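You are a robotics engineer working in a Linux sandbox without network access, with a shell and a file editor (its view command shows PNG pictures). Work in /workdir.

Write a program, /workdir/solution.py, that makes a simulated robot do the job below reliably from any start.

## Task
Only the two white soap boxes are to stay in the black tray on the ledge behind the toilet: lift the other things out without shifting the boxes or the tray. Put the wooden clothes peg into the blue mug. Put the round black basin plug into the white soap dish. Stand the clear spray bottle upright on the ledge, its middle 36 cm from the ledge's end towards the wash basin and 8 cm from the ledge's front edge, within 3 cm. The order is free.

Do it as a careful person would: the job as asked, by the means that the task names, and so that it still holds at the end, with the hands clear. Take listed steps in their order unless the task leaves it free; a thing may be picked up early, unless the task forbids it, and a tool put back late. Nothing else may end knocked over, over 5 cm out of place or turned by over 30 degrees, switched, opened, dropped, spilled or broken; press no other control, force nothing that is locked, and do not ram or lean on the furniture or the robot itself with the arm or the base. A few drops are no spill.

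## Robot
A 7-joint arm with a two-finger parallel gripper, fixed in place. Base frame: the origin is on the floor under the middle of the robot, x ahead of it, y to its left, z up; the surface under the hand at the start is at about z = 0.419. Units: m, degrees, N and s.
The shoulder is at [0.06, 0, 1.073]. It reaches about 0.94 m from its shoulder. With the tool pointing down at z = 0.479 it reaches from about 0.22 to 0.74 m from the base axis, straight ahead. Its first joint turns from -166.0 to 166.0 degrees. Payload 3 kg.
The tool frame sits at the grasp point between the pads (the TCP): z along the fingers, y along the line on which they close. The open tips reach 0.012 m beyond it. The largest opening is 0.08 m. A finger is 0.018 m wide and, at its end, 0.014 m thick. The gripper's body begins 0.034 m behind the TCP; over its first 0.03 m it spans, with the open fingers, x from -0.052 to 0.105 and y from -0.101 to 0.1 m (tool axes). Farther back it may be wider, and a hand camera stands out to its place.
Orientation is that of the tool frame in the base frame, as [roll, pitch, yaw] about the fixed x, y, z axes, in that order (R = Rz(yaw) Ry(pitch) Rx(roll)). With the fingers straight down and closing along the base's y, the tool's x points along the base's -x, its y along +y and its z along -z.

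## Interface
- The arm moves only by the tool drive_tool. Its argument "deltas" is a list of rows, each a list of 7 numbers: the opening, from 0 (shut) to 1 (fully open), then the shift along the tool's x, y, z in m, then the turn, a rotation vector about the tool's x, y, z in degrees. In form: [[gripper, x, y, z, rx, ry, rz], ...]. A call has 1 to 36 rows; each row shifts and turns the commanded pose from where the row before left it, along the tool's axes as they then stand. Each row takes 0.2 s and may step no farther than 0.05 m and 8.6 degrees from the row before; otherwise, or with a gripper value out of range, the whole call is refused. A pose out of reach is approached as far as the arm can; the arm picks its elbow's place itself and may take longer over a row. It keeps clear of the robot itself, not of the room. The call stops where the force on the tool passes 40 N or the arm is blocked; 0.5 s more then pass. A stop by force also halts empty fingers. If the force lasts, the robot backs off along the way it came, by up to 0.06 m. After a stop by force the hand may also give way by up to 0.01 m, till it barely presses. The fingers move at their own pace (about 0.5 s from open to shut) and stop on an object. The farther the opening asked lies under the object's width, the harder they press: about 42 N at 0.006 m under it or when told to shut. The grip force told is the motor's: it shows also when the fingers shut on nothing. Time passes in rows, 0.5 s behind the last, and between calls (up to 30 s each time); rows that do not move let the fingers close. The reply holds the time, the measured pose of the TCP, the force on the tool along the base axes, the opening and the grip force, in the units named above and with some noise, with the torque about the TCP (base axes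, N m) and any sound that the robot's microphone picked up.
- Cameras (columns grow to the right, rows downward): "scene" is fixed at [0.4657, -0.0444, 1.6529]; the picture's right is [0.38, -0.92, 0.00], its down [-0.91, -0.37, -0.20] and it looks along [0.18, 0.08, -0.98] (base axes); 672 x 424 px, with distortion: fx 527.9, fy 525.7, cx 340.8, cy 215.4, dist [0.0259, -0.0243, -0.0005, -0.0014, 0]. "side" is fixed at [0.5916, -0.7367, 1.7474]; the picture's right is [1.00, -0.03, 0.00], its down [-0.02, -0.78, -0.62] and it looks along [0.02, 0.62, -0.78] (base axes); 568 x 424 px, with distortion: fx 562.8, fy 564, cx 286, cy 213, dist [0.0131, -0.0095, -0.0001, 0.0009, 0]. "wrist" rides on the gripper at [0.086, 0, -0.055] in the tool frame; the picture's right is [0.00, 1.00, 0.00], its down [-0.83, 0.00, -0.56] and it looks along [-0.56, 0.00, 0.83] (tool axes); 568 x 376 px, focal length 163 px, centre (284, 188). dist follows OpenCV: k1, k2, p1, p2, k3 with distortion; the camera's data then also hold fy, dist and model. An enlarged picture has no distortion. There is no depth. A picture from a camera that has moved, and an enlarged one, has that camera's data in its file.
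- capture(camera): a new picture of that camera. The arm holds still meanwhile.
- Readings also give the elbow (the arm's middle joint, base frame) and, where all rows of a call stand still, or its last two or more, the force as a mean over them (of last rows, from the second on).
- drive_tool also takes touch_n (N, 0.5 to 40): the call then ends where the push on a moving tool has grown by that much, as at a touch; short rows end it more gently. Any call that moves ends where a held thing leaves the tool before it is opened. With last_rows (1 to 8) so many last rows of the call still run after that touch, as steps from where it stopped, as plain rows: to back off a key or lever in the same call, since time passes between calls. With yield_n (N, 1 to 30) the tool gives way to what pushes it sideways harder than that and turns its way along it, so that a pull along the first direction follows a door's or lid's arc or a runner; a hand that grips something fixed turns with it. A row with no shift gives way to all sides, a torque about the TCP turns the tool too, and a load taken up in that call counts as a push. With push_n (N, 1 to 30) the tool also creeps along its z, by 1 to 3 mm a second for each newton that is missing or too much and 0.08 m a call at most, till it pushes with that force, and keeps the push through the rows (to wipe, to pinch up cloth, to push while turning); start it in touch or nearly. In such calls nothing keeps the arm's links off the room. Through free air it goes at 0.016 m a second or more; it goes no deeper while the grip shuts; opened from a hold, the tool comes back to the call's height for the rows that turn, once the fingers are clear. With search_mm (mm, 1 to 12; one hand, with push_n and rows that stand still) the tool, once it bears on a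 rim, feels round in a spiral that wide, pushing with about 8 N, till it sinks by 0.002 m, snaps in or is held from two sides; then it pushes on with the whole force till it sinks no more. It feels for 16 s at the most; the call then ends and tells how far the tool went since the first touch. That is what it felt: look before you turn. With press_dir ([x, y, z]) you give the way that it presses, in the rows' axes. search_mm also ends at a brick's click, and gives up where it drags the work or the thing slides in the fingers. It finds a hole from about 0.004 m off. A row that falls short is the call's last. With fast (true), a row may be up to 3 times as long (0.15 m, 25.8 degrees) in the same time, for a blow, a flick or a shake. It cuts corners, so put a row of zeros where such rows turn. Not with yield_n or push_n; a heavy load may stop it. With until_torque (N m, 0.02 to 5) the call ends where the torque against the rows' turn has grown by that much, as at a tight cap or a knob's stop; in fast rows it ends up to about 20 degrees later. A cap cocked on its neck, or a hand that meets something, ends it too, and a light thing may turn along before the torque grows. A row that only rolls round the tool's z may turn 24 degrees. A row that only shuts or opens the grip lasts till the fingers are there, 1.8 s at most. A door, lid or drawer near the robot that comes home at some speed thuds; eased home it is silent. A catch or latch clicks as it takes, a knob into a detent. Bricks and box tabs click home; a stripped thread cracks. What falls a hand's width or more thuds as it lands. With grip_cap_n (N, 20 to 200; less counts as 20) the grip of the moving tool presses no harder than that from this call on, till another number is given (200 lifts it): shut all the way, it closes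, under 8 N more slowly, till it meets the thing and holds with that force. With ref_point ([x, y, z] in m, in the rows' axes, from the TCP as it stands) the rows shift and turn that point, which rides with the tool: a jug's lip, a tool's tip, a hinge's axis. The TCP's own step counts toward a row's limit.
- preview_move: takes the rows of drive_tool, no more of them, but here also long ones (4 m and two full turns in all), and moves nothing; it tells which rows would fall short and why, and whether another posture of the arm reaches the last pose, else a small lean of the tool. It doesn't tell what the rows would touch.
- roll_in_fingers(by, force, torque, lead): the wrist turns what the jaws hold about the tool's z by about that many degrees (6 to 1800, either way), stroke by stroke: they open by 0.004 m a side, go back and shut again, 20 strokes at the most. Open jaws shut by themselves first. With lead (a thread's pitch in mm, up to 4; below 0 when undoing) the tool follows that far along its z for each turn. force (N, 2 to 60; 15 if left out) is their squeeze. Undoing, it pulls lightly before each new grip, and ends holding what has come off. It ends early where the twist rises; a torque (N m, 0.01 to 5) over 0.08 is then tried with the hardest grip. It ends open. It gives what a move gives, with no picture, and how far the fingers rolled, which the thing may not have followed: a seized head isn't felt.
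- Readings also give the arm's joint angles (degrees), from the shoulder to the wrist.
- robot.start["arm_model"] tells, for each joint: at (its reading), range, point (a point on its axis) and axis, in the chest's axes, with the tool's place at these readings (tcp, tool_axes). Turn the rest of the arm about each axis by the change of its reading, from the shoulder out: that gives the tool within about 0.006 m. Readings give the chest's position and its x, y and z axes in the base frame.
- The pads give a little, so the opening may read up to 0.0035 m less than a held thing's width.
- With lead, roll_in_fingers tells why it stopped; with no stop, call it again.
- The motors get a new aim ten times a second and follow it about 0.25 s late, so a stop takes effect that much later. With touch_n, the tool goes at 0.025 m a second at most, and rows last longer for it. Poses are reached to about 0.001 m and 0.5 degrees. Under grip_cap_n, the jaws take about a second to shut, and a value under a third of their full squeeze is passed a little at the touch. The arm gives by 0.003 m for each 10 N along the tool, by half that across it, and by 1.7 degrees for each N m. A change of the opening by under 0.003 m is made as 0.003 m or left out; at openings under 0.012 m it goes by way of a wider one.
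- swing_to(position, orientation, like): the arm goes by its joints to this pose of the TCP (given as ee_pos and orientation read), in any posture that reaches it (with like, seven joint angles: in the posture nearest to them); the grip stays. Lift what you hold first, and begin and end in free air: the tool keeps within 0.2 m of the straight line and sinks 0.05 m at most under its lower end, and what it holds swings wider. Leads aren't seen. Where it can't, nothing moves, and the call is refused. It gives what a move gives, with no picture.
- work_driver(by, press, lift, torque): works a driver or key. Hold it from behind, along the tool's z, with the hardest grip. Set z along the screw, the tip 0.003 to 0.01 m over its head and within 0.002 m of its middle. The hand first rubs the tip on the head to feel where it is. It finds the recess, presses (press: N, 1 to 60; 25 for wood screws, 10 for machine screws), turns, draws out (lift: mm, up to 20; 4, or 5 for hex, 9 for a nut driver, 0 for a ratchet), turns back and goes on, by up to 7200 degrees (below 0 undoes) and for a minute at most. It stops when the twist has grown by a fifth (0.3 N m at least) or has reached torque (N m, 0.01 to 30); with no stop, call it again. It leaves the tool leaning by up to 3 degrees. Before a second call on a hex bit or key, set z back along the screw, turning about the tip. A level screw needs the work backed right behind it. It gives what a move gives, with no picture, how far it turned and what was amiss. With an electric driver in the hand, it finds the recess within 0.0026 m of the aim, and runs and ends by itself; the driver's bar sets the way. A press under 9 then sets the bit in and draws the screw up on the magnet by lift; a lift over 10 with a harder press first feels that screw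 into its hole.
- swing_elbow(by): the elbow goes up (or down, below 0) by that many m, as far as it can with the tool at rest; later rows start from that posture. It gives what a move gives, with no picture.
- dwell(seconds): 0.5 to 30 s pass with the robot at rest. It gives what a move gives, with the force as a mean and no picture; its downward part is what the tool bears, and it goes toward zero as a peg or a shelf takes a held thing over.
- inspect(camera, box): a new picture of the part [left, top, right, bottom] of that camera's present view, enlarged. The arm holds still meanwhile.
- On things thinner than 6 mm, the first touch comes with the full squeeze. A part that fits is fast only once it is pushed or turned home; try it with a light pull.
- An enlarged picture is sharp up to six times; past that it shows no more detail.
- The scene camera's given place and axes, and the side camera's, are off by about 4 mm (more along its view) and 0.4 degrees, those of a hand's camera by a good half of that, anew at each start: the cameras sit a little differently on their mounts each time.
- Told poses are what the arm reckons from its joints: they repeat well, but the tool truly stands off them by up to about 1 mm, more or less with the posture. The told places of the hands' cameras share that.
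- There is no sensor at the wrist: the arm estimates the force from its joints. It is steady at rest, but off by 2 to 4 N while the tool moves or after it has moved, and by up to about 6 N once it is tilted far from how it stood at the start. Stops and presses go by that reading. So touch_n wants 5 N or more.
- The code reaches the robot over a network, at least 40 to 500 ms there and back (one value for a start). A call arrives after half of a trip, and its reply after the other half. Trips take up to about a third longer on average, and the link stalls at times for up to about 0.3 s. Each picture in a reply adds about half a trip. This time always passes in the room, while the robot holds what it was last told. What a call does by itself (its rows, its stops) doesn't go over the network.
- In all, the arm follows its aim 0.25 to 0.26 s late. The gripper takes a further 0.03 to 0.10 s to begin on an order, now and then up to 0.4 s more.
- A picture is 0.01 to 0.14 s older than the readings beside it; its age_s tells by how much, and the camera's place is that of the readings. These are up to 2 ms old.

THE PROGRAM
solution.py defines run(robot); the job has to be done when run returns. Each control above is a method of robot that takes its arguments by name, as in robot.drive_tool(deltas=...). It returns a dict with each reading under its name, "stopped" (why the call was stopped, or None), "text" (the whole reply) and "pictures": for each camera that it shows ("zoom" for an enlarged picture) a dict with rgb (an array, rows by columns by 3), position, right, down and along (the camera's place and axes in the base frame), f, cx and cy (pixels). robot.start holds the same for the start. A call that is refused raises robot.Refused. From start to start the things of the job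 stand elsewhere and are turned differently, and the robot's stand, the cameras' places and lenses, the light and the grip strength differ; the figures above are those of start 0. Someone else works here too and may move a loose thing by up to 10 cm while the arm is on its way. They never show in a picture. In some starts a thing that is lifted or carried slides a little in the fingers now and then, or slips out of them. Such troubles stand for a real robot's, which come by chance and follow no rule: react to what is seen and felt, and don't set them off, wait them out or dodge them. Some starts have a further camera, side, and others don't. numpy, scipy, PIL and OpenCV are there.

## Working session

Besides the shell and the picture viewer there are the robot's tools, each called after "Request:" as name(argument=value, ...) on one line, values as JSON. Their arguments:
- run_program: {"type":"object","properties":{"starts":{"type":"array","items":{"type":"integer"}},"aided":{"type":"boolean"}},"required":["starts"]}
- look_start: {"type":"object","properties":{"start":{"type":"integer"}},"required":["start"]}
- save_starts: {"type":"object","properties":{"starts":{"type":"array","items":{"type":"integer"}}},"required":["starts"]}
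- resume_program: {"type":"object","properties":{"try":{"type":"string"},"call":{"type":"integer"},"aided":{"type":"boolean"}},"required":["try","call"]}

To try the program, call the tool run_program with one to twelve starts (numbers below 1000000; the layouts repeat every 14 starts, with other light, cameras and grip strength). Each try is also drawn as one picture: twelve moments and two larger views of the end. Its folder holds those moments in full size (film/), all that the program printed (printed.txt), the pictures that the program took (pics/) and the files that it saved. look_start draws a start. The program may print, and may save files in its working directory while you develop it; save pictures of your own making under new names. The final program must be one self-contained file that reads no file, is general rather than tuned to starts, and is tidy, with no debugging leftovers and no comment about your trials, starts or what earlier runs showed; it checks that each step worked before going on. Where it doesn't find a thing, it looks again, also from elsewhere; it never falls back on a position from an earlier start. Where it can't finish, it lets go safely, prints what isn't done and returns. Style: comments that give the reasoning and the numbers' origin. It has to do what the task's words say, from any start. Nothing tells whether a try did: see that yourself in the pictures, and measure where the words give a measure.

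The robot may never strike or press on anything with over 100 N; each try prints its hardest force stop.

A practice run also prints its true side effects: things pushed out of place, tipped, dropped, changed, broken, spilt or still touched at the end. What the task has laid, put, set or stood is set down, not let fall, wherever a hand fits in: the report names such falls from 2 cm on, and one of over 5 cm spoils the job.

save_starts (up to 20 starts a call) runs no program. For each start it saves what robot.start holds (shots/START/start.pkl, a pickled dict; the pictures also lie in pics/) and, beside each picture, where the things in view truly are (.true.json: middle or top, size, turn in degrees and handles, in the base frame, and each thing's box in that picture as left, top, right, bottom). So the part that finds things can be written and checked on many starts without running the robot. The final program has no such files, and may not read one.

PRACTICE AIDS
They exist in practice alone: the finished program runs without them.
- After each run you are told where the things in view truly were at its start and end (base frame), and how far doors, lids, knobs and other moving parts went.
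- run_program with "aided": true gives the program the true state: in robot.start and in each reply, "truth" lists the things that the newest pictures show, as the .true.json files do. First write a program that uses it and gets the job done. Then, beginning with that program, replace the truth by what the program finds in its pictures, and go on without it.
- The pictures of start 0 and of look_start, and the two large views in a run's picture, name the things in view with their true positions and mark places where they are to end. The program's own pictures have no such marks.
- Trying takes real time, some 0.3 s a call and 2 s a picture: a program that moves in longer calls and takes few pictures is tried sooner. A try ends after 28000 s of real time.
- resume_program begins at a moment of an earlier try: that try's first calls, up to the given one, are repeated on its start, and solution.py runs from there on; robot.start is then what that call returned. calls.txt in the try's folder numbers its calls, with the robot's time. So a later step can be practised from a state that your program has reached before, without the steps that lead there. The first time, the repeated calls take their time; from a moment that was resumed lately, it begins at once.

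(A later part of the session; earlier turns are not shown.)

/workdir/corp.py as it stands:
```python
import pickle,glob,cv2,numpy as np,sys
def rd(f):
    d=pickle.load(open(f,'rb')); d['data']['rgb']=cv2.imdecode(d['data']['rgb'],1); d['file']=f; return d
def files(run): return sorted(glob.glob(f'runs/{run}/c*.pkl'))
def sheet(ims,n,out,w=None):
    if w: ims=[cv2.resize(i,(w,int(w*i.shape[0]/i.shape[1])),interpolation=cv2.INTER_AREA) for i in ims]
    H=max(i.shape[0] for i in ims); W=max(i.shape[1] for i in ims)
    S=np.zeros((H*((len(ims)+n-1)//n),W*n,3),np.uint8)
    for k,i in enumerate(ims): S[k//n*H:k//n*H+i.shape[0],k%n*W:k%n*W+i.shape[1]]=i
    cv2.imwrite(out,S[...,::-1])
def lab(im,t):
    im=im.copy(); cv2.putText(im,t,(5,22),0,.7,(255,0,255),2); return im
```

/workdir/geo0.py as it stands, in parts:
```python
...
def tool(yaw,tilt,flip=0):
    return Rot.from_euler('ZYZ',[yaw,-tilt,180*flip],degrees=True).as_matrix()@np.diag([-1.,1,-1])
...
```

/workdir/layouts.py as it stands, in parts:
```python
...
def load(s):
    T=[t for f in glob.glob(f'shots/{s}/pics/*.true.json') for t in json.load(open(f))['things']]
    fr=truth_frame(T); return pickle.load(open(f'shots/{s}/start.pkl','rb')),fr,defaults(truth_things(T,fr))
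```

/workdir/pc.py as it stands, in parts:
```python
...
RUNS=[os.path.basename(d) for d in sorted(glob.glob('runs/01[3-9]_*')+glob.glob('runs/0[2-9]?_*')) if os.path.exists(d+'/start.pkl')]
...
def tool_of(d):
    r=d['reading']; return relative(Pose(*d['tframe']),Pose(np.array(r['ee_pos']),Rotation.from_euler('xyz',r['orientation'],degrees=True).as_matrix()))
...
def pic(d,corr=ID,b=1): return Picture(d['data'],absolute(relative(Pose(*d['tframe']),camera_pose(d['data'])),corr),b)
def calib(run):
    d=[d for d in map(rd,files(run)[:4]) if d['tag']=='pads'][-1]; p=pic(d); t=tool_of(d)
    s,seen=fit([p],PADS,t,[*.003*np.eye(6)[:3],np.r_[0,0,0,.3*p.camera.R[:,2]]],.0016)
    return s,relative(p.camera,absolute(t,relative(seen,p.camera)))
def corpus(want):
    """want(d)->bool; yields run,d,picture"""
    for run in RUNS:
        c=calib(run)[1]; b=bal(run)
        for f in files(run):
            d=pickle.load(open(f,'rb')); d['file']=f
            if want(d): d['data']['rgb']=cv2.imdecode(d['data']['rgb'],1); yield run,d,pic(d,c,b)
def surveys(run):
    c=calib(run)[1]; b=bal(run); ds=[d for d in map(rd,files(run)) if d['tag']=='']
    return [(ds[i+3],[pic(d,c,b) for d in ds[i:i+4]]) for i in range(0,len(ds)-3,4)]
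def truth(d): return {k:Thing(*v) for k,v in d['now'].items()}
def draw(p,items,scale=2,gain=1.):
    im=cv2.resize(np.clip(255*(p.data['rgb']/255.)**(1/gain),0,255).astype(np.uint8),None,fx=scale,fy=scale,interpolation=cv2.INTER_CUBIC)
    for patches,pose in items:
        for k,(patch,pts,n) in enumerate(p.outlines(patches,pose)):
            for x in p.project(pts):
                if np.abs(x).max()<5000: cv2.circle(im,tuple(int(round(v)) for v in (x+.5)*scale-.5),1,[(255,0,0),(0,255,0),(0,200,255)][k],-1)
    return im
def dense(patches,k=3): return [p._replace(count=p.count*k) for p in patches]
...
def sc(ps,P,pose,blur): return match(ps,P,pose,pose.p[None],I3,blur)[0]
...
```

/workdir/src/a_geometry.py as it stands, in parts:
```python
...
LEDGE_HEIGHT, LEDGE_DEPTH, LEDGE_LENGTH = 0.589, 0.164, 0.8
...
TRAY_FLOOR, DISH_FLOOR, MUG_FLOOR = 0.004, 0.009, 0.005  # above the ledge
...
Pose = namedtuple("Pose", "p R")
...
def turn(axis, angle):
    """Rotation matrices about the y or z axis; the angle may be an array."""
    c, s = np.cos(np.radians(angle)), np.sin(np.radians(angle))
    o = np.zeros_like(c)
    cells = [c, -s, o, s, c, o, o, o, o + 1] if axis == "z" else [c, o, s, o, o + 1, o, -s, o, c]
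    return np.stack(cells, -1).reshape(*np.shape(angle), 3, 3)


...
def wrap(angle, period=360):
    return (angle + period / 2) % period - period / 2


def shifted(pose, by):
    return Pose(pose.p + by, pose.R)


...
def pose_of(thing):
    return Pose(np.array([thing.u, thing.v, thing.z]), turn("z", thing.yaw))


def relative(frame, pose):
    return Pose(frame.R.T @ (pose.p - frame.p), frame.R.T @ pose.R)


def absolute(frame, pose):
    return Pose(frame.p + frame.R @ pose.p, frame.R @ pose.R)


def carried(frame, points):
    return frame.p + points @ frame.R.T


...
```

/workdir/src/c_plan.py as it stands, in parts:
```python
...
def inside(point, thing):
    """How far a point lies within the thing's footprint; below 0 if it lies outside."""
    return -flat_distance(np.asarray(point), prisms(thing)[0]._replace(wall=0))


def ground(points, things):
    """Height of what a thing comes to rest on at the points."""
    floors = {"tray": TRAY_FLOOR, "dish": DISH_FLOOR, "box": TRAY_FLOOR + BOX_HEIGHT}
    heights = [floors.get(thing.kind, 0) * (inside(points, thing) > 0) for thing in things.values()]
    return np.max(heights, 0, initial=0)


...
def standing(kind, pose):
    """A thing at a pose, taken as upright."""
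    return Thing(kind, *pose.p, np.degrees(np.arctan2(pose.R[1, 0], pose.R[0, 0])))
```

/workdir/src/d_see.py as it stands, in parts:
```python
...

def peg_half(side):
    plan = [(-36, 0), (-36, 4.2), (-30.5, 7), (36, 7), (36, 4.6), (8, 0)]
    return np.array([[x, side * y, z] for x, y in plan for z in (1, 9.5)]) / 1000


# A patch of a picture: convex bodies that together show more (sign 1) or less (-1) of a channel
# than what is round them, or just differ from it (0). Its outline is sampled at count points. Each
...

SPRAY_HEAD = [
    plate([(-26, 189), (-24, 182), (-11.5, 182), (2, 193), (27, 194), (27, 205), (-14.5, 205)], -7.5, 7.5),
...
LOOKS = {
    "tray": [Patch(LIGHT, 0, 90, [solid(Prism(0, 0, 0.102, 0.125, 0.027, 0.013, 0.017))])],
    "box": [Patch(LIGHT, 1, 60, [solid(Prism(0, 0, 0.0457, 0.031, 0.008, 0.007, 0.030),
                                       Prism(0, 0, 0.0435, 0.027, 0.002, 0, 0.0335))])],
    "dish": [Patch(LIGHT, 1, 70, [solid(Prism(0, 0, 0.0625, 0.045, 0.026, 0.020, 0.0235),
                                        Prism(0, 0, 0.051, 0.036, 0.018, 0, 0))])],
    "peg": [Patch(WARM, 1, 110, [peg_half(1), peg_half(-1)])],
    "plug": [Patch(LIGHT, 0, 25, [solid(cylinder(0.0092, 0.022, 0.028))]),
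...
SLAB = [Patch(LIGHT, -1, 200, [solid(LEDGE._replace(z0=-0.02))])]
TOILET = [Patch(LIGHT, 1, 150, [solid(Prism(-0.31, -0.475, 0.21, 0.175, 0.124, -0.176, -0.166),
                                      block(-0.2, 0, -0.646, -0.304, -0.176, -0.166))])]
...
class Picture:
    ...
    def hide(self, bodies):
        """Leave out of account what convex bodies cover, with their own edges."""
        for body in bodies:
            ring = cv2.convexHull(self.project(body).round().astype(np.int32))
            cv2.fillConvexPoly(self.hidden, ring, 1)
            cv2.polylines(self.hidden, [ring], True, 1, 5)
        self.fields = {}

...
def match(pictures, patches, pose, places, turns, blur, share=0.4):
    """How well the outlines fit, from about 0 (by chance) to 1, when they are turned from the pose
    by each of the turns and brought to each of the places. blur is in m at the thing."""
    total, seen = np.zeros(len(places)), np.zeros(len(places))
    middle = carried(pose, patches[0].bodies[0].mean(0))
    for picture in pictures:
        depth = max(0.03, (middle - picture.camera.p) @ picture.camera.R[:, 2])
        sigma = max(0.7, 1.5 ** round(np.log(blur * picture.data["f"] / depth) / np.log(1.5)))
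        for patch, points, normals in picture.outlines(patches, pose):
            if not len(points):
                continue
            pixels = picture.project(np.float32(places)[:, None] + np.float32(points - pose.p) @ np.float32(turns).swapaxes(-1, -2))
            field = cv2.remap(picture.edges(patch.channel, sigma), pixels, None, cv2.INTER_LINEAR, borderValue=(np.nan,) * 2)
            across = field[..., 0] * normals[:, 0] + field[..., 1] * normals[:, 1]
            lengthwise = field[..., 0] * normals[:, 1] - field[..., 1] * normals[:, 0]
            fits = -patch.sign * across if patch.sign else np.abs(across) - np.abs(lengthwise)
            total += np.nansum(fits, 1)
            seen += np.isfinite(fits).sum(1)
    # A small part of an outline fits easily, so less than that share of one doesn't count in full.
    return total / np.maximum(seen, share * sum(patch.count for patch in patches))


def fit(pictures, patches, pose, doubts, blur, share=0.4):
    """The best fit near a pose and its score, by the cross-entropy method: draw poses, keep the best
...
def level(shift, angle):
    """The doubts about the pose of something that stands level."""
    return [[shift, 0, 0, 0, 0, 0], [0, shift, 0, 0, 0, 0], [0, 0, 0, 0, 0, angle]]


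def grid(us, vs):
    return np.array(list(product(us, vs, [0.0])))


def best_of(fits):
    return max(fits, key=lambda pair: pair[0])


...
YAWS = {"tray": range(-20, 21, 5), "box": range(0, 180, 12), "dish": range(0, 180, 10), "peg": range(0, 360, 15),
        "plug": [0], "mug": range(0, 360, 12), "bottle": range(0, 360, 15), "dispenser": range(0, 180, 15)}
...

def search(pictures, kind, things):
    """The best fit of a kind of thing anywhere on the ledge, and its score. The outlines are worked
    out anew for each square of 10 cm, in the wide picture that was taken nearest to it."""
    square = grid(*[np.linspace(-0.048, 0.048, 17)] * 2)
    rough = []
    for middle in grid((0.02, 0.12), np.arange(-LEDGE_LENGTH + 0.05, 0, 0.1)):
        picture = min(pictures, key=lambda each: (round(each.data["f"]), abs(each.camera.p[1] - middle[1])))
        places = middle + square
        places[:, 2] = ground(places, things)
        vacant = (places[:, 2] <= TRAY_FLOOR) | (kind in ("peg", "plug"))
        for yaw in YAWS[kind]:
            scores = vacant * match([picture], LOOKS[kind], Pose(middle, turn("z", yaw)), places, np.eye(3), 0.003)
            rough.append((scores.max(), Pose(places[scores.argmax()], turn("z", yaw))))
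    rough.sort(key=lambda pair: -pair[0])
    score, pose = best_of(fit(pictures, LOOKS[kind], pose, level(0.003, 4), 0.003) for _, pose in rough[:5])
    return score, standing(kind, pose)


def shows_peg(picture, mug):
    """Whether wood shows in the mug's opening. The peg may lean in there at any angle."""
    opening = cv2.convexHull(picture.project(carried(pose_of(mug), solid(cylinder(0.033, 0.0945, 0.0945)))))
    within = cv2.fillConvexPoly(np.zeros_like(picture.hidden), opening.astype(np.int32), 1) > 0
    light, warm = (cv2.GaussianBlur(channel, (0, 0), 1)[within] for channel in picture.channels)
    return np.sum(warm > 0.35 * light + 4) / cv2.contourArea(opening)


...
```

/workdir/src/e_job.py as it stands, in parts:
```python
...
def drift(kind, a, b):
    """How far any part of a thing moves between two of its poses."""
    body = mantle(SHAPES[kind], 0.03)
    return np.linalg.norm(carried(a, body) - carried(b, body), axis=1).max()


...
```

```bash
cd /workdir; cat > t6.py <<'EOF'
from pc import *
import sys
E={}
ORDER=['tray','mug','dispenser','bottle','dish','box1','box2','plug','peg']
rng=np.random.default_rng(0)
for run in RUNS[int(sys.argv[1])::2]:
    c=calib(run)[1]; d=rd(files(run)[1]); assert d['tag']=='first'; p=pic(d,c)
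    for i in range(3):
        p0=Pose(np.r_[rng.normal(size=2)*.012,0],turn('z',rng.normal()))
        s,f=fit([p],SLAB+TOILET,p0,level(.012,1.5),.012); s,f=fit([p],SLAB,f,level(.003,.4),.004); f=standing('',f); E.setdefault('ledge',[]).append([s,0,1000*f.u,1000*f.v,f.yaw])
    for d,ps in surveys(run):
        T=truth(d); things={}; t0=time.time(); shows=None
        for name in ORDER:
            kind=name.rstrip('12')
            if name=='peg':
                inmug=inside(pose_of(T['peg']).p,T['mug'])>0
                E.setdefault('shows %d'%inmug,[]).append([shows_peg(ps[1],things['mug']),0,0,0,0])
            s,f=search(ps,kind,things); things[name]=f
            if kind in('mug','dispenser','bottle'):
                for p in ps: p.hide([carried(pose_of(f),b) for patch in LOOKS[kind] for b in patch.bodies])
            if name=='peg' and inmug: E.setdefault('peg absent',[]).append([s,0,0,0,0]); continue
            cands=[t for t in T.values() if t.kind==kind]
            if not cands: continue
            t=min(cands,key=lambda t:abs(t.v-f.v)); e=[s,1000*(f.z-t.z),1000*(f.u-t.u),1000*(f.v-t.v),wrap(f.yaw-t.yaw,360 if kind in('peg','mug','bottle') else 180)*(kind!='plug')]
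            E.setdefault(kind,[]).append(e)
            if max(abs(e[2]),abs(e[3]))>(3.5 if kind!='dispenser' else 9) or abs(e[4])>8: print('BAD',d['file'],name,np.array(e))
        E.setdefault('time',[]).append([time.time()-t0,0,0,0,0])
pickle.dump(E,open('v/e%s.pkl'%sys.argv[1],'wb'))
EOF
cat > t6s.py <<'EOF'
import pickle,numpy as np
np.set_printoptions(precision=2,suppress=True,linewidth=200)
A,B=(pickle.load(open('v/e%d.pkl'%i,'rb')) for i in (0,1))
for k in A|B: e=np.array(A.get(k,[])+B.get(k,[])); print(k,len(e),'score %.3f..%.3f'%(e[:,0].min(),e[:,0].max()),'mean',e.mean(0),'sd',e.std(0)[1:],'max',np.abs(e).max(0)[1:])
EOF
(python t6.py 0 > v/t2a.txt 2>&1 &  python t6.py 1 > v/t2b.txt 2>&1; wait); cat v/t2a.txt v/t2b.txt | head -40; python t6s.py
```

```text
BAD runs/013_start29/c014.pkl box1 [ 0.7  -0.    0.97  4.02  0.27]
BAD runs/013_start29/c284.pkl box1 [ 0.7  -0.    1.23  4.1   0.09]
BAD runs/013_start33/c120.pkl box2 [ 0.63 -0.    0.67  4.59  0.36]
BAD runs/013_start33/c201.pkl box2 [ 0.69 -0.    0.57  5.18  0.19]
BAD runs/013_start33/c288.pkl box2 [ 0.64 -0.    0.61  5.2   0.47]
BAD runs/013_start37/c016.pkl box2 [ 0.64 -0.    0.14  3.84  0.04]
BAD runs/013_start37/c283.pkl box1 [ 0.65 -0.    0.49  3.98  0.33]
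BAD runs/013_start39/c015.pkl box2 [ 0.69 -0.    2.05  4.3   0.38]
BAD runs/013_start39/c200.pkl dish [   0.32    0.    113.9  -313.71   26.84]
BAD runs/013_start39/c200.pkl box2 [ 0.71 -0.    1.77  3.51  0.24]
BAD runs/013_start39/c289.pkl dish [   0.31    0.    118.97 -321.82   25.1 ]
BAD runs/013_start39/c289.pkl box1 [ 0.69 -0.    2.85  3.99 -0.02]
ledge 30 score 0.456..0.547 mean [ 0.51  0.    3.13  3.23 -0.27] sd [0.   2.09 1.63 0.24] max [0.   6.9  5.05 0.67]
tray 41 score 0.424..0.528 mean [ 0.48  0.    1.72  0.1  -0.09] sd [0.   0.97 1.14 0.21] max [0.   3.39 2.53 0.49]
mug 41 score 0.449..0.633 mean [ 0.54  0.    1.58 -0.25  0.76] sd [0.   0.73 0.66 0.75] max [0.   3.13 1.62 1.51]
dispenser 41 score 0.571..0.651 mean [0.61 0.   0.34 3.37 0.65] sd [0.   1.19 0.99 0.69] max [0.   2.69 5.08 2.06]
bottle 41 score 0.411..0.509 mean [ 0.47 -0.    1.2   0.5   0.02] sd [0.   0.93 1.05 1.91] max [0.   3.05 2.2  5.46]
dish 41 score 0.314..0.784 mean [  0.67   0.     6.61 -14.9    1.44] sd [ 0.   24.89 68.6   5.57] max [  0.   118.97 321.82  26.84]
box 82 score 0.594..0.789 mean [ 0.67 -0.    1.25  0.97  0.21] sd [0.   0.86 1.81 0.22] max [0.   2.85 5.2  0.9 ]
plug 41 score 0.357..0.570 mean [ 0.46 -0.15  1.56  0.51  0.  ] sd [2.38 0.88 0.97 0.  ] max [9.   2.89 2.44 0.  ]
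shows 0 12 score 0.000..0.000 mean [0. 0. 0. 0. 0.] sd [0. 0. 0. 0.] max [0. 0. 0. 0.]
peg 12 score 0.450..0.589 mean [ 0.53 -0.    1.08  0.17 -0.83] sd [0.   0.87 1.   0.27] max [0.   2.37 1.7  1.2 ]
time 41 score 4.548..5.727 mean [5.02 0.   0.   0.   0.  ] sd [0. 0. 0. 0.] max [0. 0. 0. 0.]
shows 1 29 score 0.067..0.126 mean [0.1 0.  0.  0.  0. ] sd [0. 0. 0. 0.] max [0. 0. 0. 0.]
peg absent 29 score 0.169..0.342 mean [0.23 0.   0.   0.   0.  ] sd [0. 0. 0. 0.] max [0. 0. 0. 0.]
```

```bash
cd /workdir && cat > t1.py <<'EOF'
from pc import *
ims=[]
d,ps=surveys('013_start39')[2]; T=truth(d)
ims+=[draw(p,[(LOOKS['dish'],pose_of(T['dish']))],2,1.3) for p in ps[:2]]
print([round(sc([p],LOOKS['dish'],pose_of(T['dish']),.003),2) for p in ps],T['dish'])
d,ps=surveys('013_start33')[2]; T=truth(d)
I=[(dense(LOOKS['box'],2),pose_of(T[b])) for b in ('box1','box2')]
ims+=[draw(ps[3],I,2,1.3),draw(ps[0],I,8,1.3)[900:1652,400:1536]]
sheet(ims,2,'v/a.png',w=900)
EOF
python t1.py
```

```text
[np.float64(0.4), np.float64(0.48), np.float64(0.58), np.float64(0.0)] Thing(kind='dish', u=np.float64(0.03299999999999992), v=np.float64(-0.47200000000000003), z=0.0, yaw=np.float64(92.0))
```

View /workdir/v/a.png

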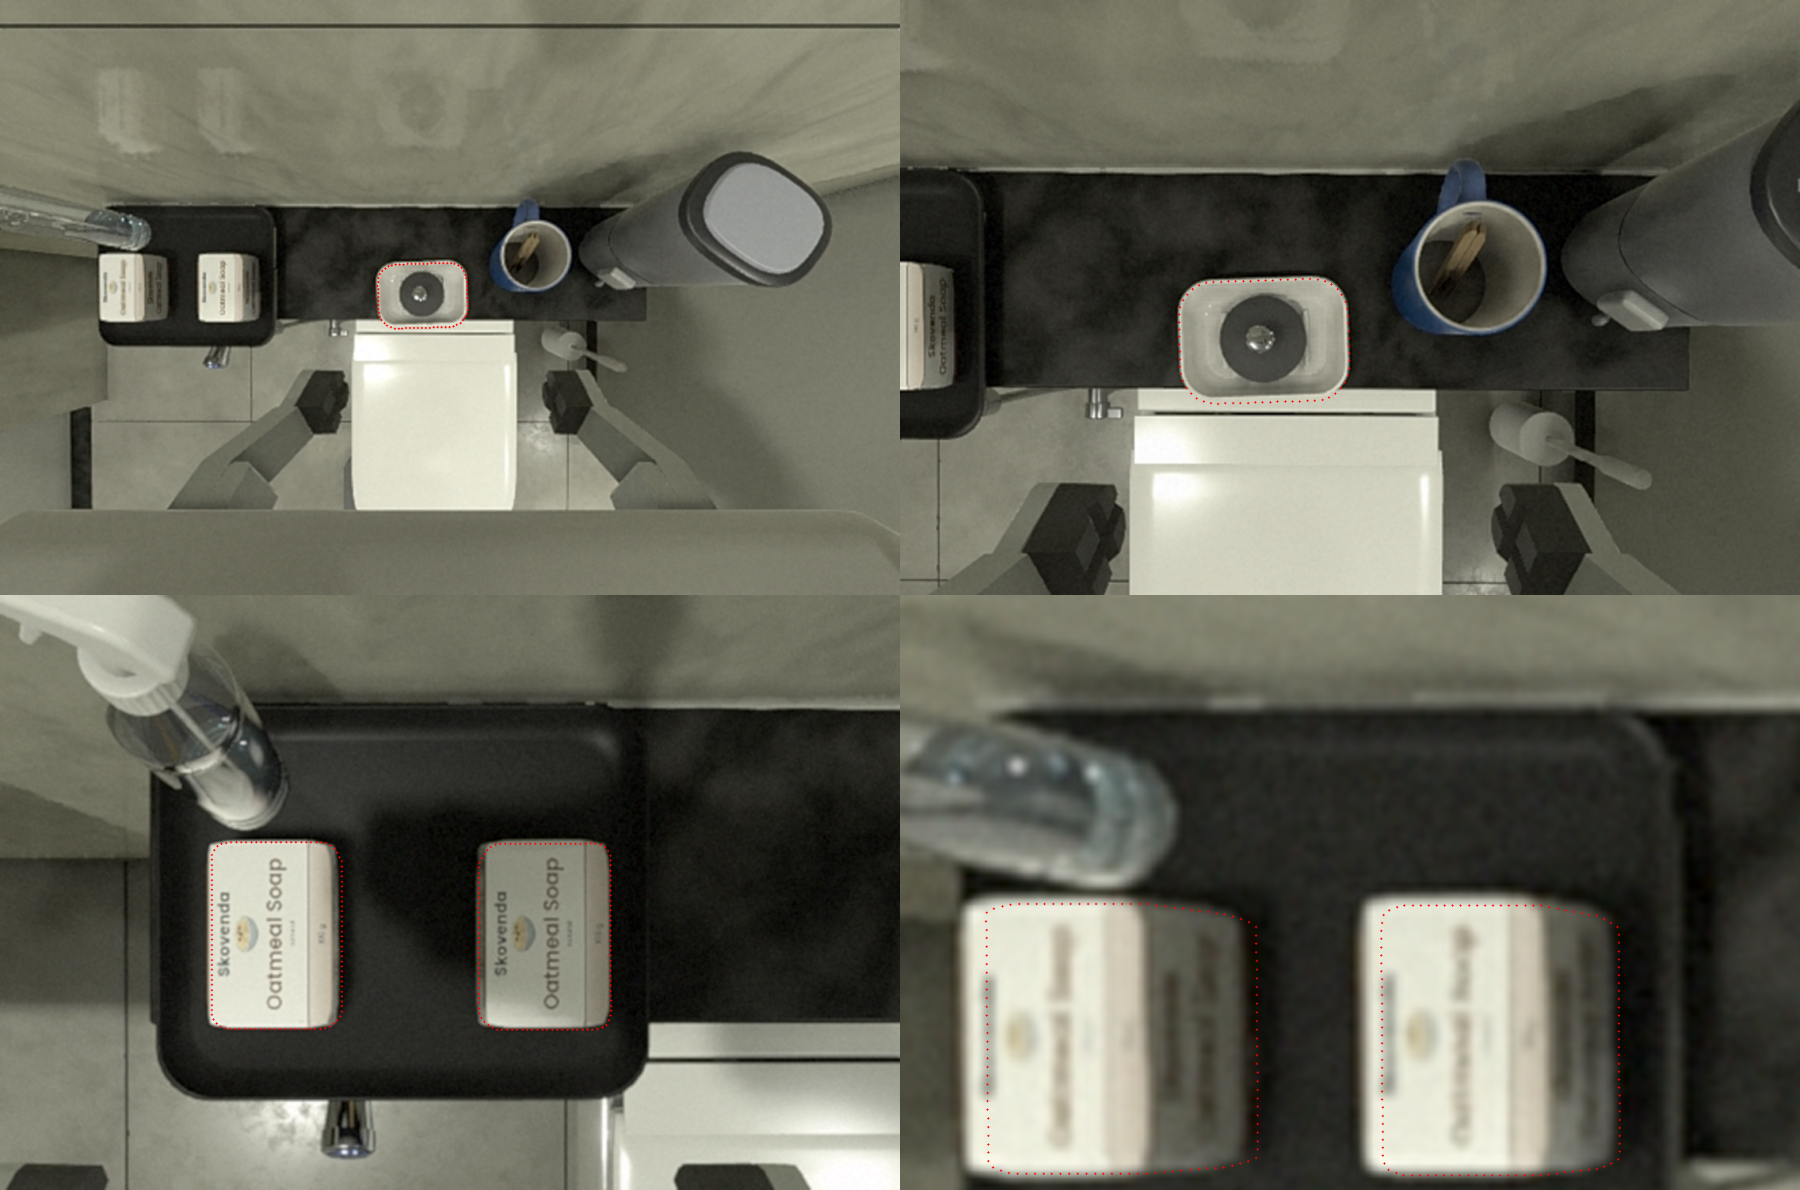

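```bash
cd /workdir && python - <<'EOF'
s=open('src/d_see.py').read()
s=s.replace('''            fits = -patch.sign * across if patch.sign else np.abs(across) - np.abs(lengthwise)
''','''            # Edges that cross the outline count against it, so that chance comes to nothing.
            fits = np.maximum(-patch.sign * across, 0) - np.abs(lengthwise) / 2 if patch.sign else np.abs(across) - np.abs(lengthwise)
''')
old=s[s.index("def search(pictures"):s.index("def shows_peg")]
new='''def nearest(views, point):
    """Of the views, each a wide and an enlarged picture, the one from most nearly over the point."""
    return min(views, key=lambda view: abs(view[0].camera.p[1] - point[1]))


def search(views, kind, things):
    """The best fit of a kind of thing anywhere on the ledge, and its score. The outlines are worked
    out anew for each square of 10 cm."""
    square = grid(*[np.linspace(-0.048, 0.048, 17)] * 2)
    rough = []
    for middle in grid((0.02, 0.12), np.arange(-LEDGE_LENGTH + 0.05, 0, 0.1)):
        places = middle + square
        places[:, 2] = ground(places, things)
        vacant = (places[:, 2] <= TRAY_FLOOR) | (kind in ("peg", "plug"))
        for yaw in YAWS[kind]:
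            R = turn("z", yaw)
            scores = vacant * match(nearest(views, middle)[:1], LOOKS[kind], Pose(middle, R), places, np.eye(3), 0.003)
            rough.append((scores.max(), Pose(places[scores.argmax()], R)))
    rough.sort(key=lambda pair: -pair[0])
    score, pose = best_of(fit(nearest(views, pose.p), LOOKS[kind], pose, level(0.003, 4), 0.003) for _, pose in rough[:8])
    return score, standing(kind, pose)


'''
s=s.replace(old,new)
open('src/d_see.py','w').write(s)
s=open('t6.py').read()
s=s.replace("s,f=search(ps,kind,things)","s,f=search([ps[:2],ps[2:]],kind,things)")
a=s.index("    c=calib(run)[1]"); b=s.index("    for d,ps in surveys")
s=s[:a]+s[b:]
s=s.replace("        E.setdefault('time'","""        for p in ps: p.hide([carried(pose_of(things[k]),b) for k in('dish',) for patch in LOOKS[k] for b in patch.bodies])
        p0=Pose(np.r_[rng.normal(size=2)*.008,0],turn('z',rng.normal()*.6))
        s,f=fit(ps,SLAB+TOILET,p0,level(.012,1.5),.012); s,f=fit(ps[1::2],SLAB,f,level(.003,.4),.004); f=standing('',f); E.setdefault('ledge',[]).append([s,0,1000*f.u,1000*f.v,f.yaw])
        E.setdefault('time'""")
open('t6.py','w').write(s)
EOF
(python t6.py 0 > v/t2a.txt 2>&1 &  python t6.py 1 > v/t2b.txt 2>&1; wait); cat v/t2a.txt v/t2b.txt | head -40; python t6s.py
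```

```text
tray 41 score 0.441..0.595 mean [ 0.51  0.    1.69  0.18 -0.07] sd [0.   1.04 0.99 0.27] max [0.   3.19 2.15 0.58]
mug 41 score 0.504..0.612 mean [ 0.55  0.    1.58 -0.14  0.64] sd [0.   0.64 0.67 0.58] max [0.   2.83 1.47 1.6 ]
dispenser 41 score 0.555..0.640 mean [0.6  0.   0.37 3.38 0.63] sd [0.   1.2  1.   0.65] max [0.   2.74 5.17 1.72]
bottle 41 score 0.400..0.493 mean [ 0.45 -0.    1.21  0.54 -0.15] sd [0.   0.98 1.07 2.48] max [0.   3.02 2.43 7.38]
dish 41 score 0.544..0.837 mean [0.73 0.   1.11 0.77 0.09] sd [0.   0.85 0.93 0.28] max [0.   2.52 2.67 0.6 ]
box 82 score 0.706..0.789 mean [ 0.76 -0.    1.24 -0.09  0.11] sd [0.   0.86 0.96 0.25] max [0.   2.82 2.26 0.62]
plug 41 score 0.420..0.604 mean [0.52 0.29 1.53 0.4  0.  ] sd [1.29 0.89 0.94 0.  ] max [6.   3.29 2.4  0.  ]
shows 0 12 score 0.000..0.000 mean [0. 0. 0. 0. 0.] sd [0. 0. 0. 0.] max [0. 0. 0. 0.]
peg 12 score 0.517..0.611 mean [ 0.55 -0.    0.45 -0.3   0.01] sd [0.   0.79 1.   0.48] max [0.   1.73 2.28 0.99]
ledge 41 score 0.447..0.559 mean [ 0.5   0.    1.04 -0.41 -0.1 ] sd [0.   1.29 0.94 0.16] max [0.   3.42 2.38 0.58]
time 41 score 4.417..5.783 mean [5.04 0.   0.   0.   0.  ] sd [0. 0. 0. 0.] max [0. 0. 0. 0.]
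shows 1 29 score 0.067..0.126 mean [0.1 0.  0.  0.  0. ] sd [0. 0. 0. 0.] max [0. 0. 0. 0.]
peg absent 29 score 0.225..0.343 mean [0.29 0.   0.   0.   0.  ] sd [0. 0. 0. 0.] max [0. 0. 0. 0.]
```

```bash
cd /workdir && cat >> src/d_see.py <<'EOF'


def in_hand(picture, name, tool, held):
    """Fit a held thing. It may have slid any way, most likely down, and turned a little; the peg may
    also have swung about the line on which the fingers close."""
    pose = absolute(tool, held)
    doubts = level(0.002, 3) + [[0, 0, 0.004, 0, 0, 0]]
    if name == "peg":
        swing = 8 * tool.R[:, 1]
        doubts = [*0.002 * np.eye(6)[:3], np.r_[0, 0, 0, 3 * pose.R[:, 2]], np.r_[np.cross(np.radians(swing), pose.p - tool.p), swing]]
    score, pose = fit([picture], LOOKS[name], pose, doubts, 0.002)
    return score, relative(tool, pose)
EOF
cat > t7.py <<'EOF'
from pc import *
import pc,sys
pc.RUNS[:]=RUNS[int(sys.argv[1])::2]
NAMES={'peg':'clothes peg','plug':'basin plug','bottle':'plain spray bottle'}
rng=np.random.default_rng(0); last=None; rows={}
for run,d,p in corpus(lambda d:d['tag'].startswith('hold')):
    k=d['tag'][5:]; tool=tool_of(d)
    if last!=(run,k): held=Pose(*d['extra']); held=shifted(held,rng.normal(size=3)*.001); first=True; last=(run,k)
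    s,h=in_hand(p,k,tool,held); dr=drift(k,held,h)
    t=[t for t in d['T'] if t['name']==NAMES[k]]; e=np.zeros(3)
    if t:
        c=relative(Pose(*d['tframe']),Pose(np.array(t[0]['centre']),np.eye(3))).p
        e=1000*(carried(absolute(tool,h),np.array({'peg':[0,-.004,.005],'plug':[0,0,.015],'bottle':[0,0,.082]}[k]))-c)
    rows.setdefault((k,run),[]).append([s,1000*dr*(not first),*e,int(d['file'][-7:-4])])
    if first or dr>.004: held=h
    first=False
for (k,run),r in sorted(rows.items()):
    r=np.array(r); print(k,run[-2:],len(r),'score %.2f/%.2f'%(r[:,0].min(),np.median(r[:,0])),'err',np.median(r[:,2:5],0).round(1),np.abs(r[:,2:5]).max(0).round(1),'drift med %.1f'%np.median(r[:,1]),[(int(x[5]),round(float(x[1]))) for x in r if x[1]>4])
EOF
(python t7.py 0 > v/t2a.txt 2>&1 &  python t7.py 1 > v/t2b.txt 2>&1; wait); cat v/t2a.txt v/t2b.txt | sort
```

```text
bottle 29 28 score 0.34/0.37 err [0.3 0.4 0.9] [1.5 1.3 1.3] drift med 0.8 []
bottle 32 28 score 0.34/0.37 err [ 0.9 -1.1  0.3] [1.5 1.4 0.7] drift med 0.6 []
bottle 33 28 score 0.34/0.36 err [ 0.8  0.6 -1.1] [1.6 1.3 1.7] drift med 0.8 []
bottle 34 28 score 0.25/0.29 err [ 0.7 -1.2 -1.2] [1.7 1.7 2.1] drift med 2.0 [(231, 8)]
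bottle 35 29 score 0.35/0.45 err [ 0.6 -0.1 -0.3] [1.3 0.7 1.7] drift med 1.0 [(217, 9)]
bottle 36 29 score 0.34/0.41 err [ 1.1 -0.4  1.8] [2.4 1.2 2.4] drift med 0.7 [(223, 5)]
bottle 37 28 score 0.28/0.31 err [ 0.5 -0.5 -0.2] [1.4 1.  0.7] drift med 1.3 []
bottle 38 28 score 0.34/0.37 err [1.5 0.6 0.5] [2.5 1.3 1.1] drift med 2.3 []
bottle 39 28 score 0.35/0.38 err [ 0.3 -0.7  0.9] [0.6 1.3 1.6] drift med 0.6 []
bottle 41 28 score 0.24/0.30 err [-0.  -1.4 -0.6] [0.9 1.8 1.4] drift med 1.7 []
peg 29 16 score 0.28/0.68 err [ 0.   0.4 -1. ] [1.4 2.4 2.1] drift med 1.4 [(70, 4)]
peg 32 16 score 0.27/0.68 err [ 1.2 -1.1  0.9] [4.5 3.7 5.3] drift med 2.3 [(104, 5), (113, 11)]
peg 33 18 score 0.30/0.69 err [ 0.2  1.3 -0.1] [2.  2.9 1.7] drift med 1.7 [(91, 4)]
peg 34 18 score 0.28/0.71 err [ 0.4 -0.8 -0.8] [2.4 1.8 1.2] drift med 1.2 [(81, 5), (89, 4), (103, 8)]
peg 35 16 score 0.29/0.68 err [ 1.5 -0.1  0.6] [6.2 3.5 3.4] drift med 2.3 [(66, 7), (91, 5), (96, 7)]
peg 36 18 score 0.26/0.71 err [ 1.1 -1.3  0.7] [2.8 2.1 2.9] drift med 0.9 [(74, 5), (78, 4), (90, 4)]
peg 37 16 score 0.29/0.68 err [ 0.2 -0.1 -0. ] [5.  1.8 3.7] drift med 1.9 [(84, 6)]
peg 38 16 score 0.27/0.72 err [ 1.5 -0.4  0.2] [4.  2.2 1.1] drift med 1.9 [(74, 5)]
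peg 39 17 score 0.25/0.70 err [ 0.2 -0.4 -0.9] [1.3 1.2 2.1] drift med 1.5 [(87, 5)]
peg 41 15 score 0.28/0.68 err [-0.8  0.8 -1.9] [6.9 3.3 7. ] drift med 1.3 [(125, 18)]
plug 29 11 score 0.16/0.17 err [ 1.  -4.7 -4.5] [10.9  7.1 22.8] drift med 9.5 [(135, 8), (139, 20), (143, 11), (147, 11), (151, 10), (155, 10), (163, 5), (167, 4), (172, 21)]
plug 32 12 score 0.13/0.17 err [ 5.1  4.9 -2.7] [ 9.3  6.9 12.4] drift med 6.3 [(148, 9), (152, 14), (156, 6), (160, 10), (164, 13), (168, 6), (180, 7), (184, 11)]
plug 33 12 score 0.14/0.17 err [ 6.6 -6.4 -7.1] [16.5 12.9 16.4] drift med 9.4 [(143, 10), (147, 10), (151, 11), (155, 10), (159, 9), (171, 26), (179, 5), (184, 13)]
plug 34 11 score 0.08/0.17 err [  9.9  12.3 -15.3] [15.8 17.2 18.6] drift med 10.2 [(142, 10), (146, 9), (150, 10), (154, 11), (158, 15), (162, 15), (166, 13), (170, 5), (179, 11)]
plug 35 11 score 0.10/0.19 err [-10.3  -7.7  -9.8] [38.9 12.2 18.2] drift med 9.6 [(136, 10), (140, 7), (144, 11), (148, 10), (152, 11), (156, 11), (160, 14), (164, 11), (168, 8), (173, 4)]
plug 36 11 score 0.13/0.16 err [ 0.6  6.5 -3. ] [5.2 7.3 6.8] drift med 4.2 [(144, 4), (148, 6), (156, 6), (160, 20), (168, 5), (176, 6)]
plug 37 11 score 0.10/0.16 err [ 4.9  6.3 -1.9] [21.7  8.4 15. ] drift med 8.8 [(137, 9), (141, 13), (145, 13), (149, 9), (153, 13), (157, 9), (161, 9), (165, 4), (169, 27), (174, 7)]
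plug 38 11 score 0.14/0.17 err [ 6.4  4.6 -3. ] [25.3 10.4 21.1] drift med 6.0 [(135, 10), (143, 11), (151, 7), (159, 14), (163, 6), (167, 19)]
plug 39 12 score 0.13/0.17 err [ 2.  -7.1 -2.3] [ 8.4 11.1 11.9] drift med 7.2 [(140, 5), (144, 14), (148, 11), (152, 10), (156, 9), (160, 5), (172, 4), (176, 18), (181, 13)]
plug 41 11 score 0.12/0.17 err [ 1.4 -8.4 -3.1] [ 5.6 10.5 13. ] drift med 5.7 [(162, 9), (166, 6), (170, 16), (174, 14), (178, 11), (199, 8)]
```

```bash
cd /workdir && cat > t1.py <<'EOF'
from pc import *
import pc
pc.RUNS[:]=[RUNS[1],RUNS[3]]
ims=[]
L=list(corpus(lambda d:d['tag']=='hold plug'))
for i in (0,1,5,11,12,17):
    r,d,p=L[i]; tool=tool_of(d); held=Pose(*d['extra']); s,h=in_hand(p,'plug',tool,held)
    ims.append(lab(draw(p,[(dense(LOOKS['plug'],2),absolute(tool,held))],2,1.8),'%.2f %.2f %s'%(s,sc([p],LOOKS['plug'],absolute(tool,held),.001),1000*(h.p-held.p))))
sheet(ims,3,'v/a.png',w=660)
EOF
python t1.py
```

```text
(no output)
```

View /workdir/v/a.png

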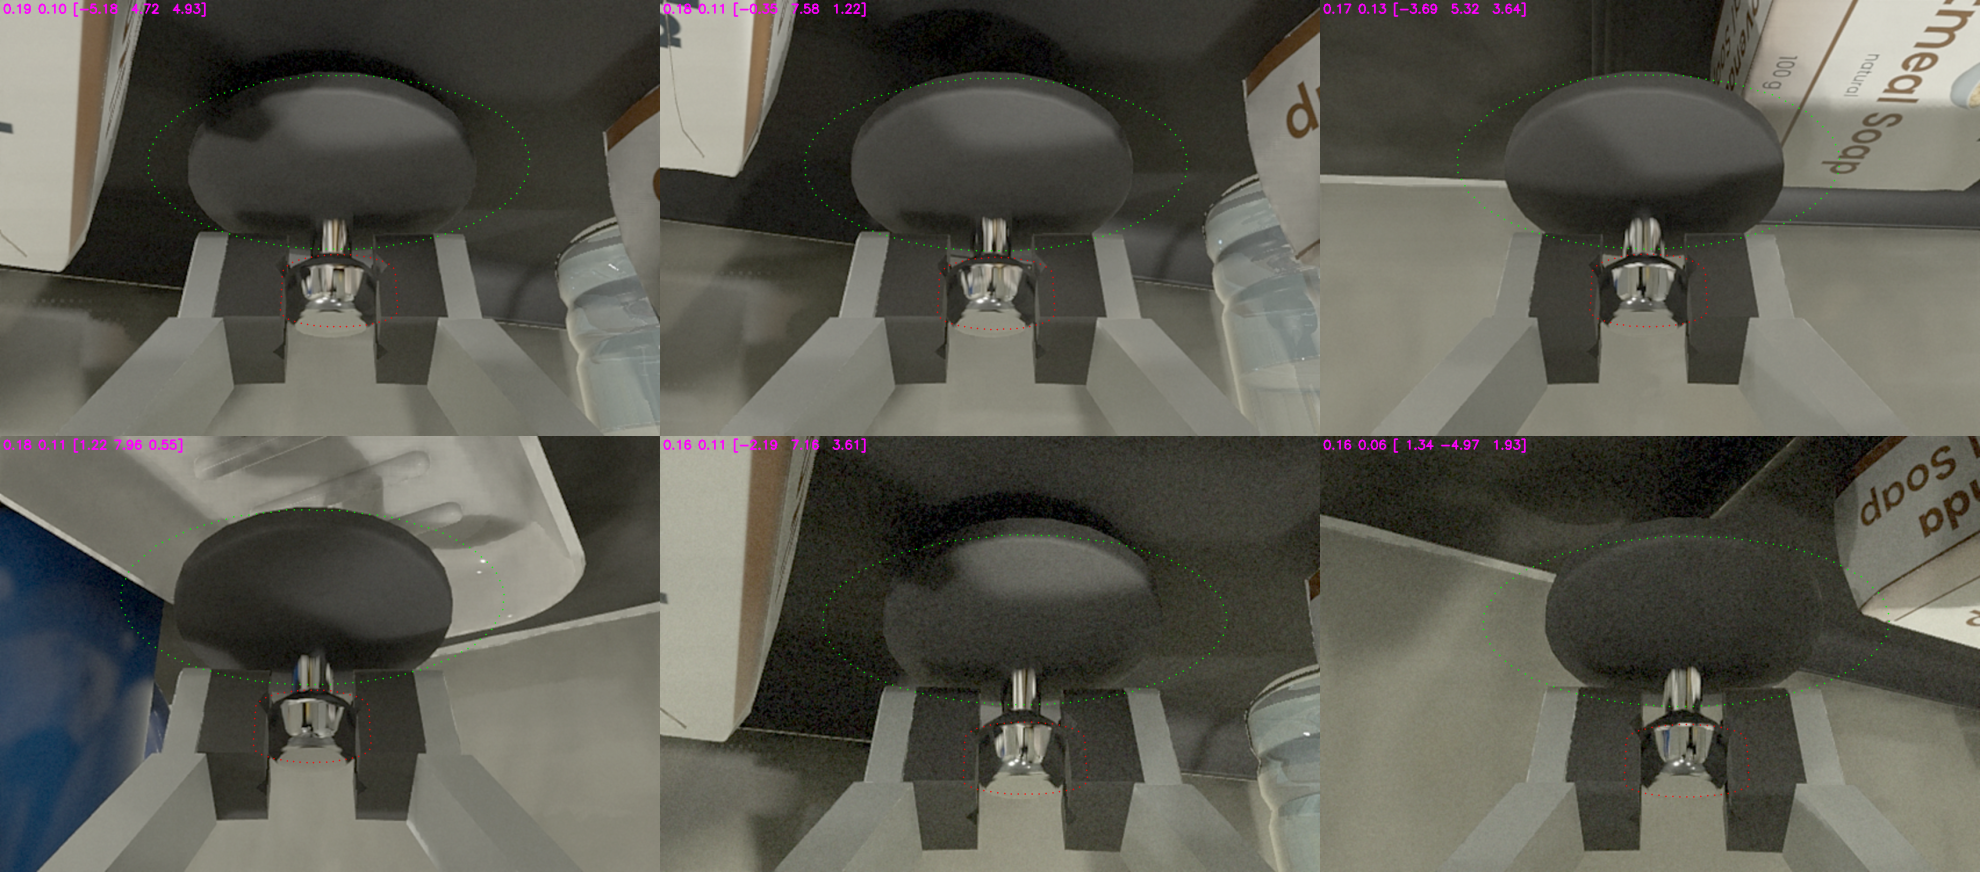

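```bash
cd /workdir
sed -i "s/d\['tag'\].startswith('hold')/d['tag'] in ('hold peg',)/" t7.py
sed -i 's/"peg": \[Patch(WARM, 1, 110, \[peg_half(1), peg_half(-1)\])\],/"peg": [Patch(WARM, 1, 110, PEG_HALVES), Patch(LIGHT, 0, 70, PEG_HALVES)],/' src/d_see.py
python - <<'EOF'
s=open('/workdir/src/d_see.py').read()
old=s[s.index("def peg_half(side):"):s.index("# A patch of a picture")]
s=s.replace(old,'')
s=s.replace("SPRAY_HEAD = [","""PEG_PLAN = [(-36, 0), (-36, 4.2), (-30.5, 7), (36, 7), (36, 4.6), (8, 0)]  # a half from above, in mm
PEG_HALVES = [np.array([[x, side * y, z] for x, y in PEG_PLAN for z in (1, 9.5)]) / 1000 for side in (-1, 1)]
SPRAY_HEAD = [""")
open('/workdir/src/d_see.py','w').write(s)
EOF
(python t7.py 0 > v/t2a.txt 2>&1 &  python t7.py 1 > v/t2b.txt 2>&1; wait); cat v/t2a.txt v/t2b.txt | sort
```

```text
peg 29 16 score 0.27/0.62 err [ 0.2  0.6 -1.4] [3.1 3.  2.4] drift med 2.2 [(50, 6), (62, 4), (96, 6)]
peg 32 16 score 0.26/0.64 err [ 1.3 -1.2  0.7] [5.5 4.4 3.6] drift med 1.7 [(100, 4), (113, 8)]
peg 33 18 score 0.29/0.64 err [ 0.3  1.2 -0.1] [4.6 3.  1.1] drift med 2.0 [(95, 6), (105, 7)]
peg 34 18 score 0.25/0.65 err [ 0.3 -0.8 -0.8] [3.6 1.4 1.7] drift med 1.4 [(81, 5), (85, 5), (89, 7)]
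peg 35 16 score 0.29/0.63 err [1.3 0.1 0.3] [16.4 11.3 13. ] drift med 2.7 [(58, 7), (82, 5), (96, 41)]
peg 36 18 score 0.24/0.65 err [ 1.2 -1.2  0.5] [1.9 2.3 2.4] drift med 1.8 [(74, 5), (94, 7)]
peg 37 16 score 0.29/0.64 err [ 0.5 -0.  -0.2] [4.5 4.2 2.8] drift med 2.4 [(72, 5)]
peg 38 16 score 0.26/0.66 err [ 1.4 -0.4  0. ] [5.7 2.6 0.8] drift med 2.1 [(50, 5), (78, 7), (82, 8), (86, 4)]
peg 39 17 score 0.23/0.63 err [ 0.2  0.  -1.2] [2.  1.2 2.1] drift med 1.1 [(91, 6)]
peg 41 15 score 0.32/0.62 err [-0.5  0.2 -1.9] [14.8  1.9 21.2] drift med 1.2 [(125, 31)]
```

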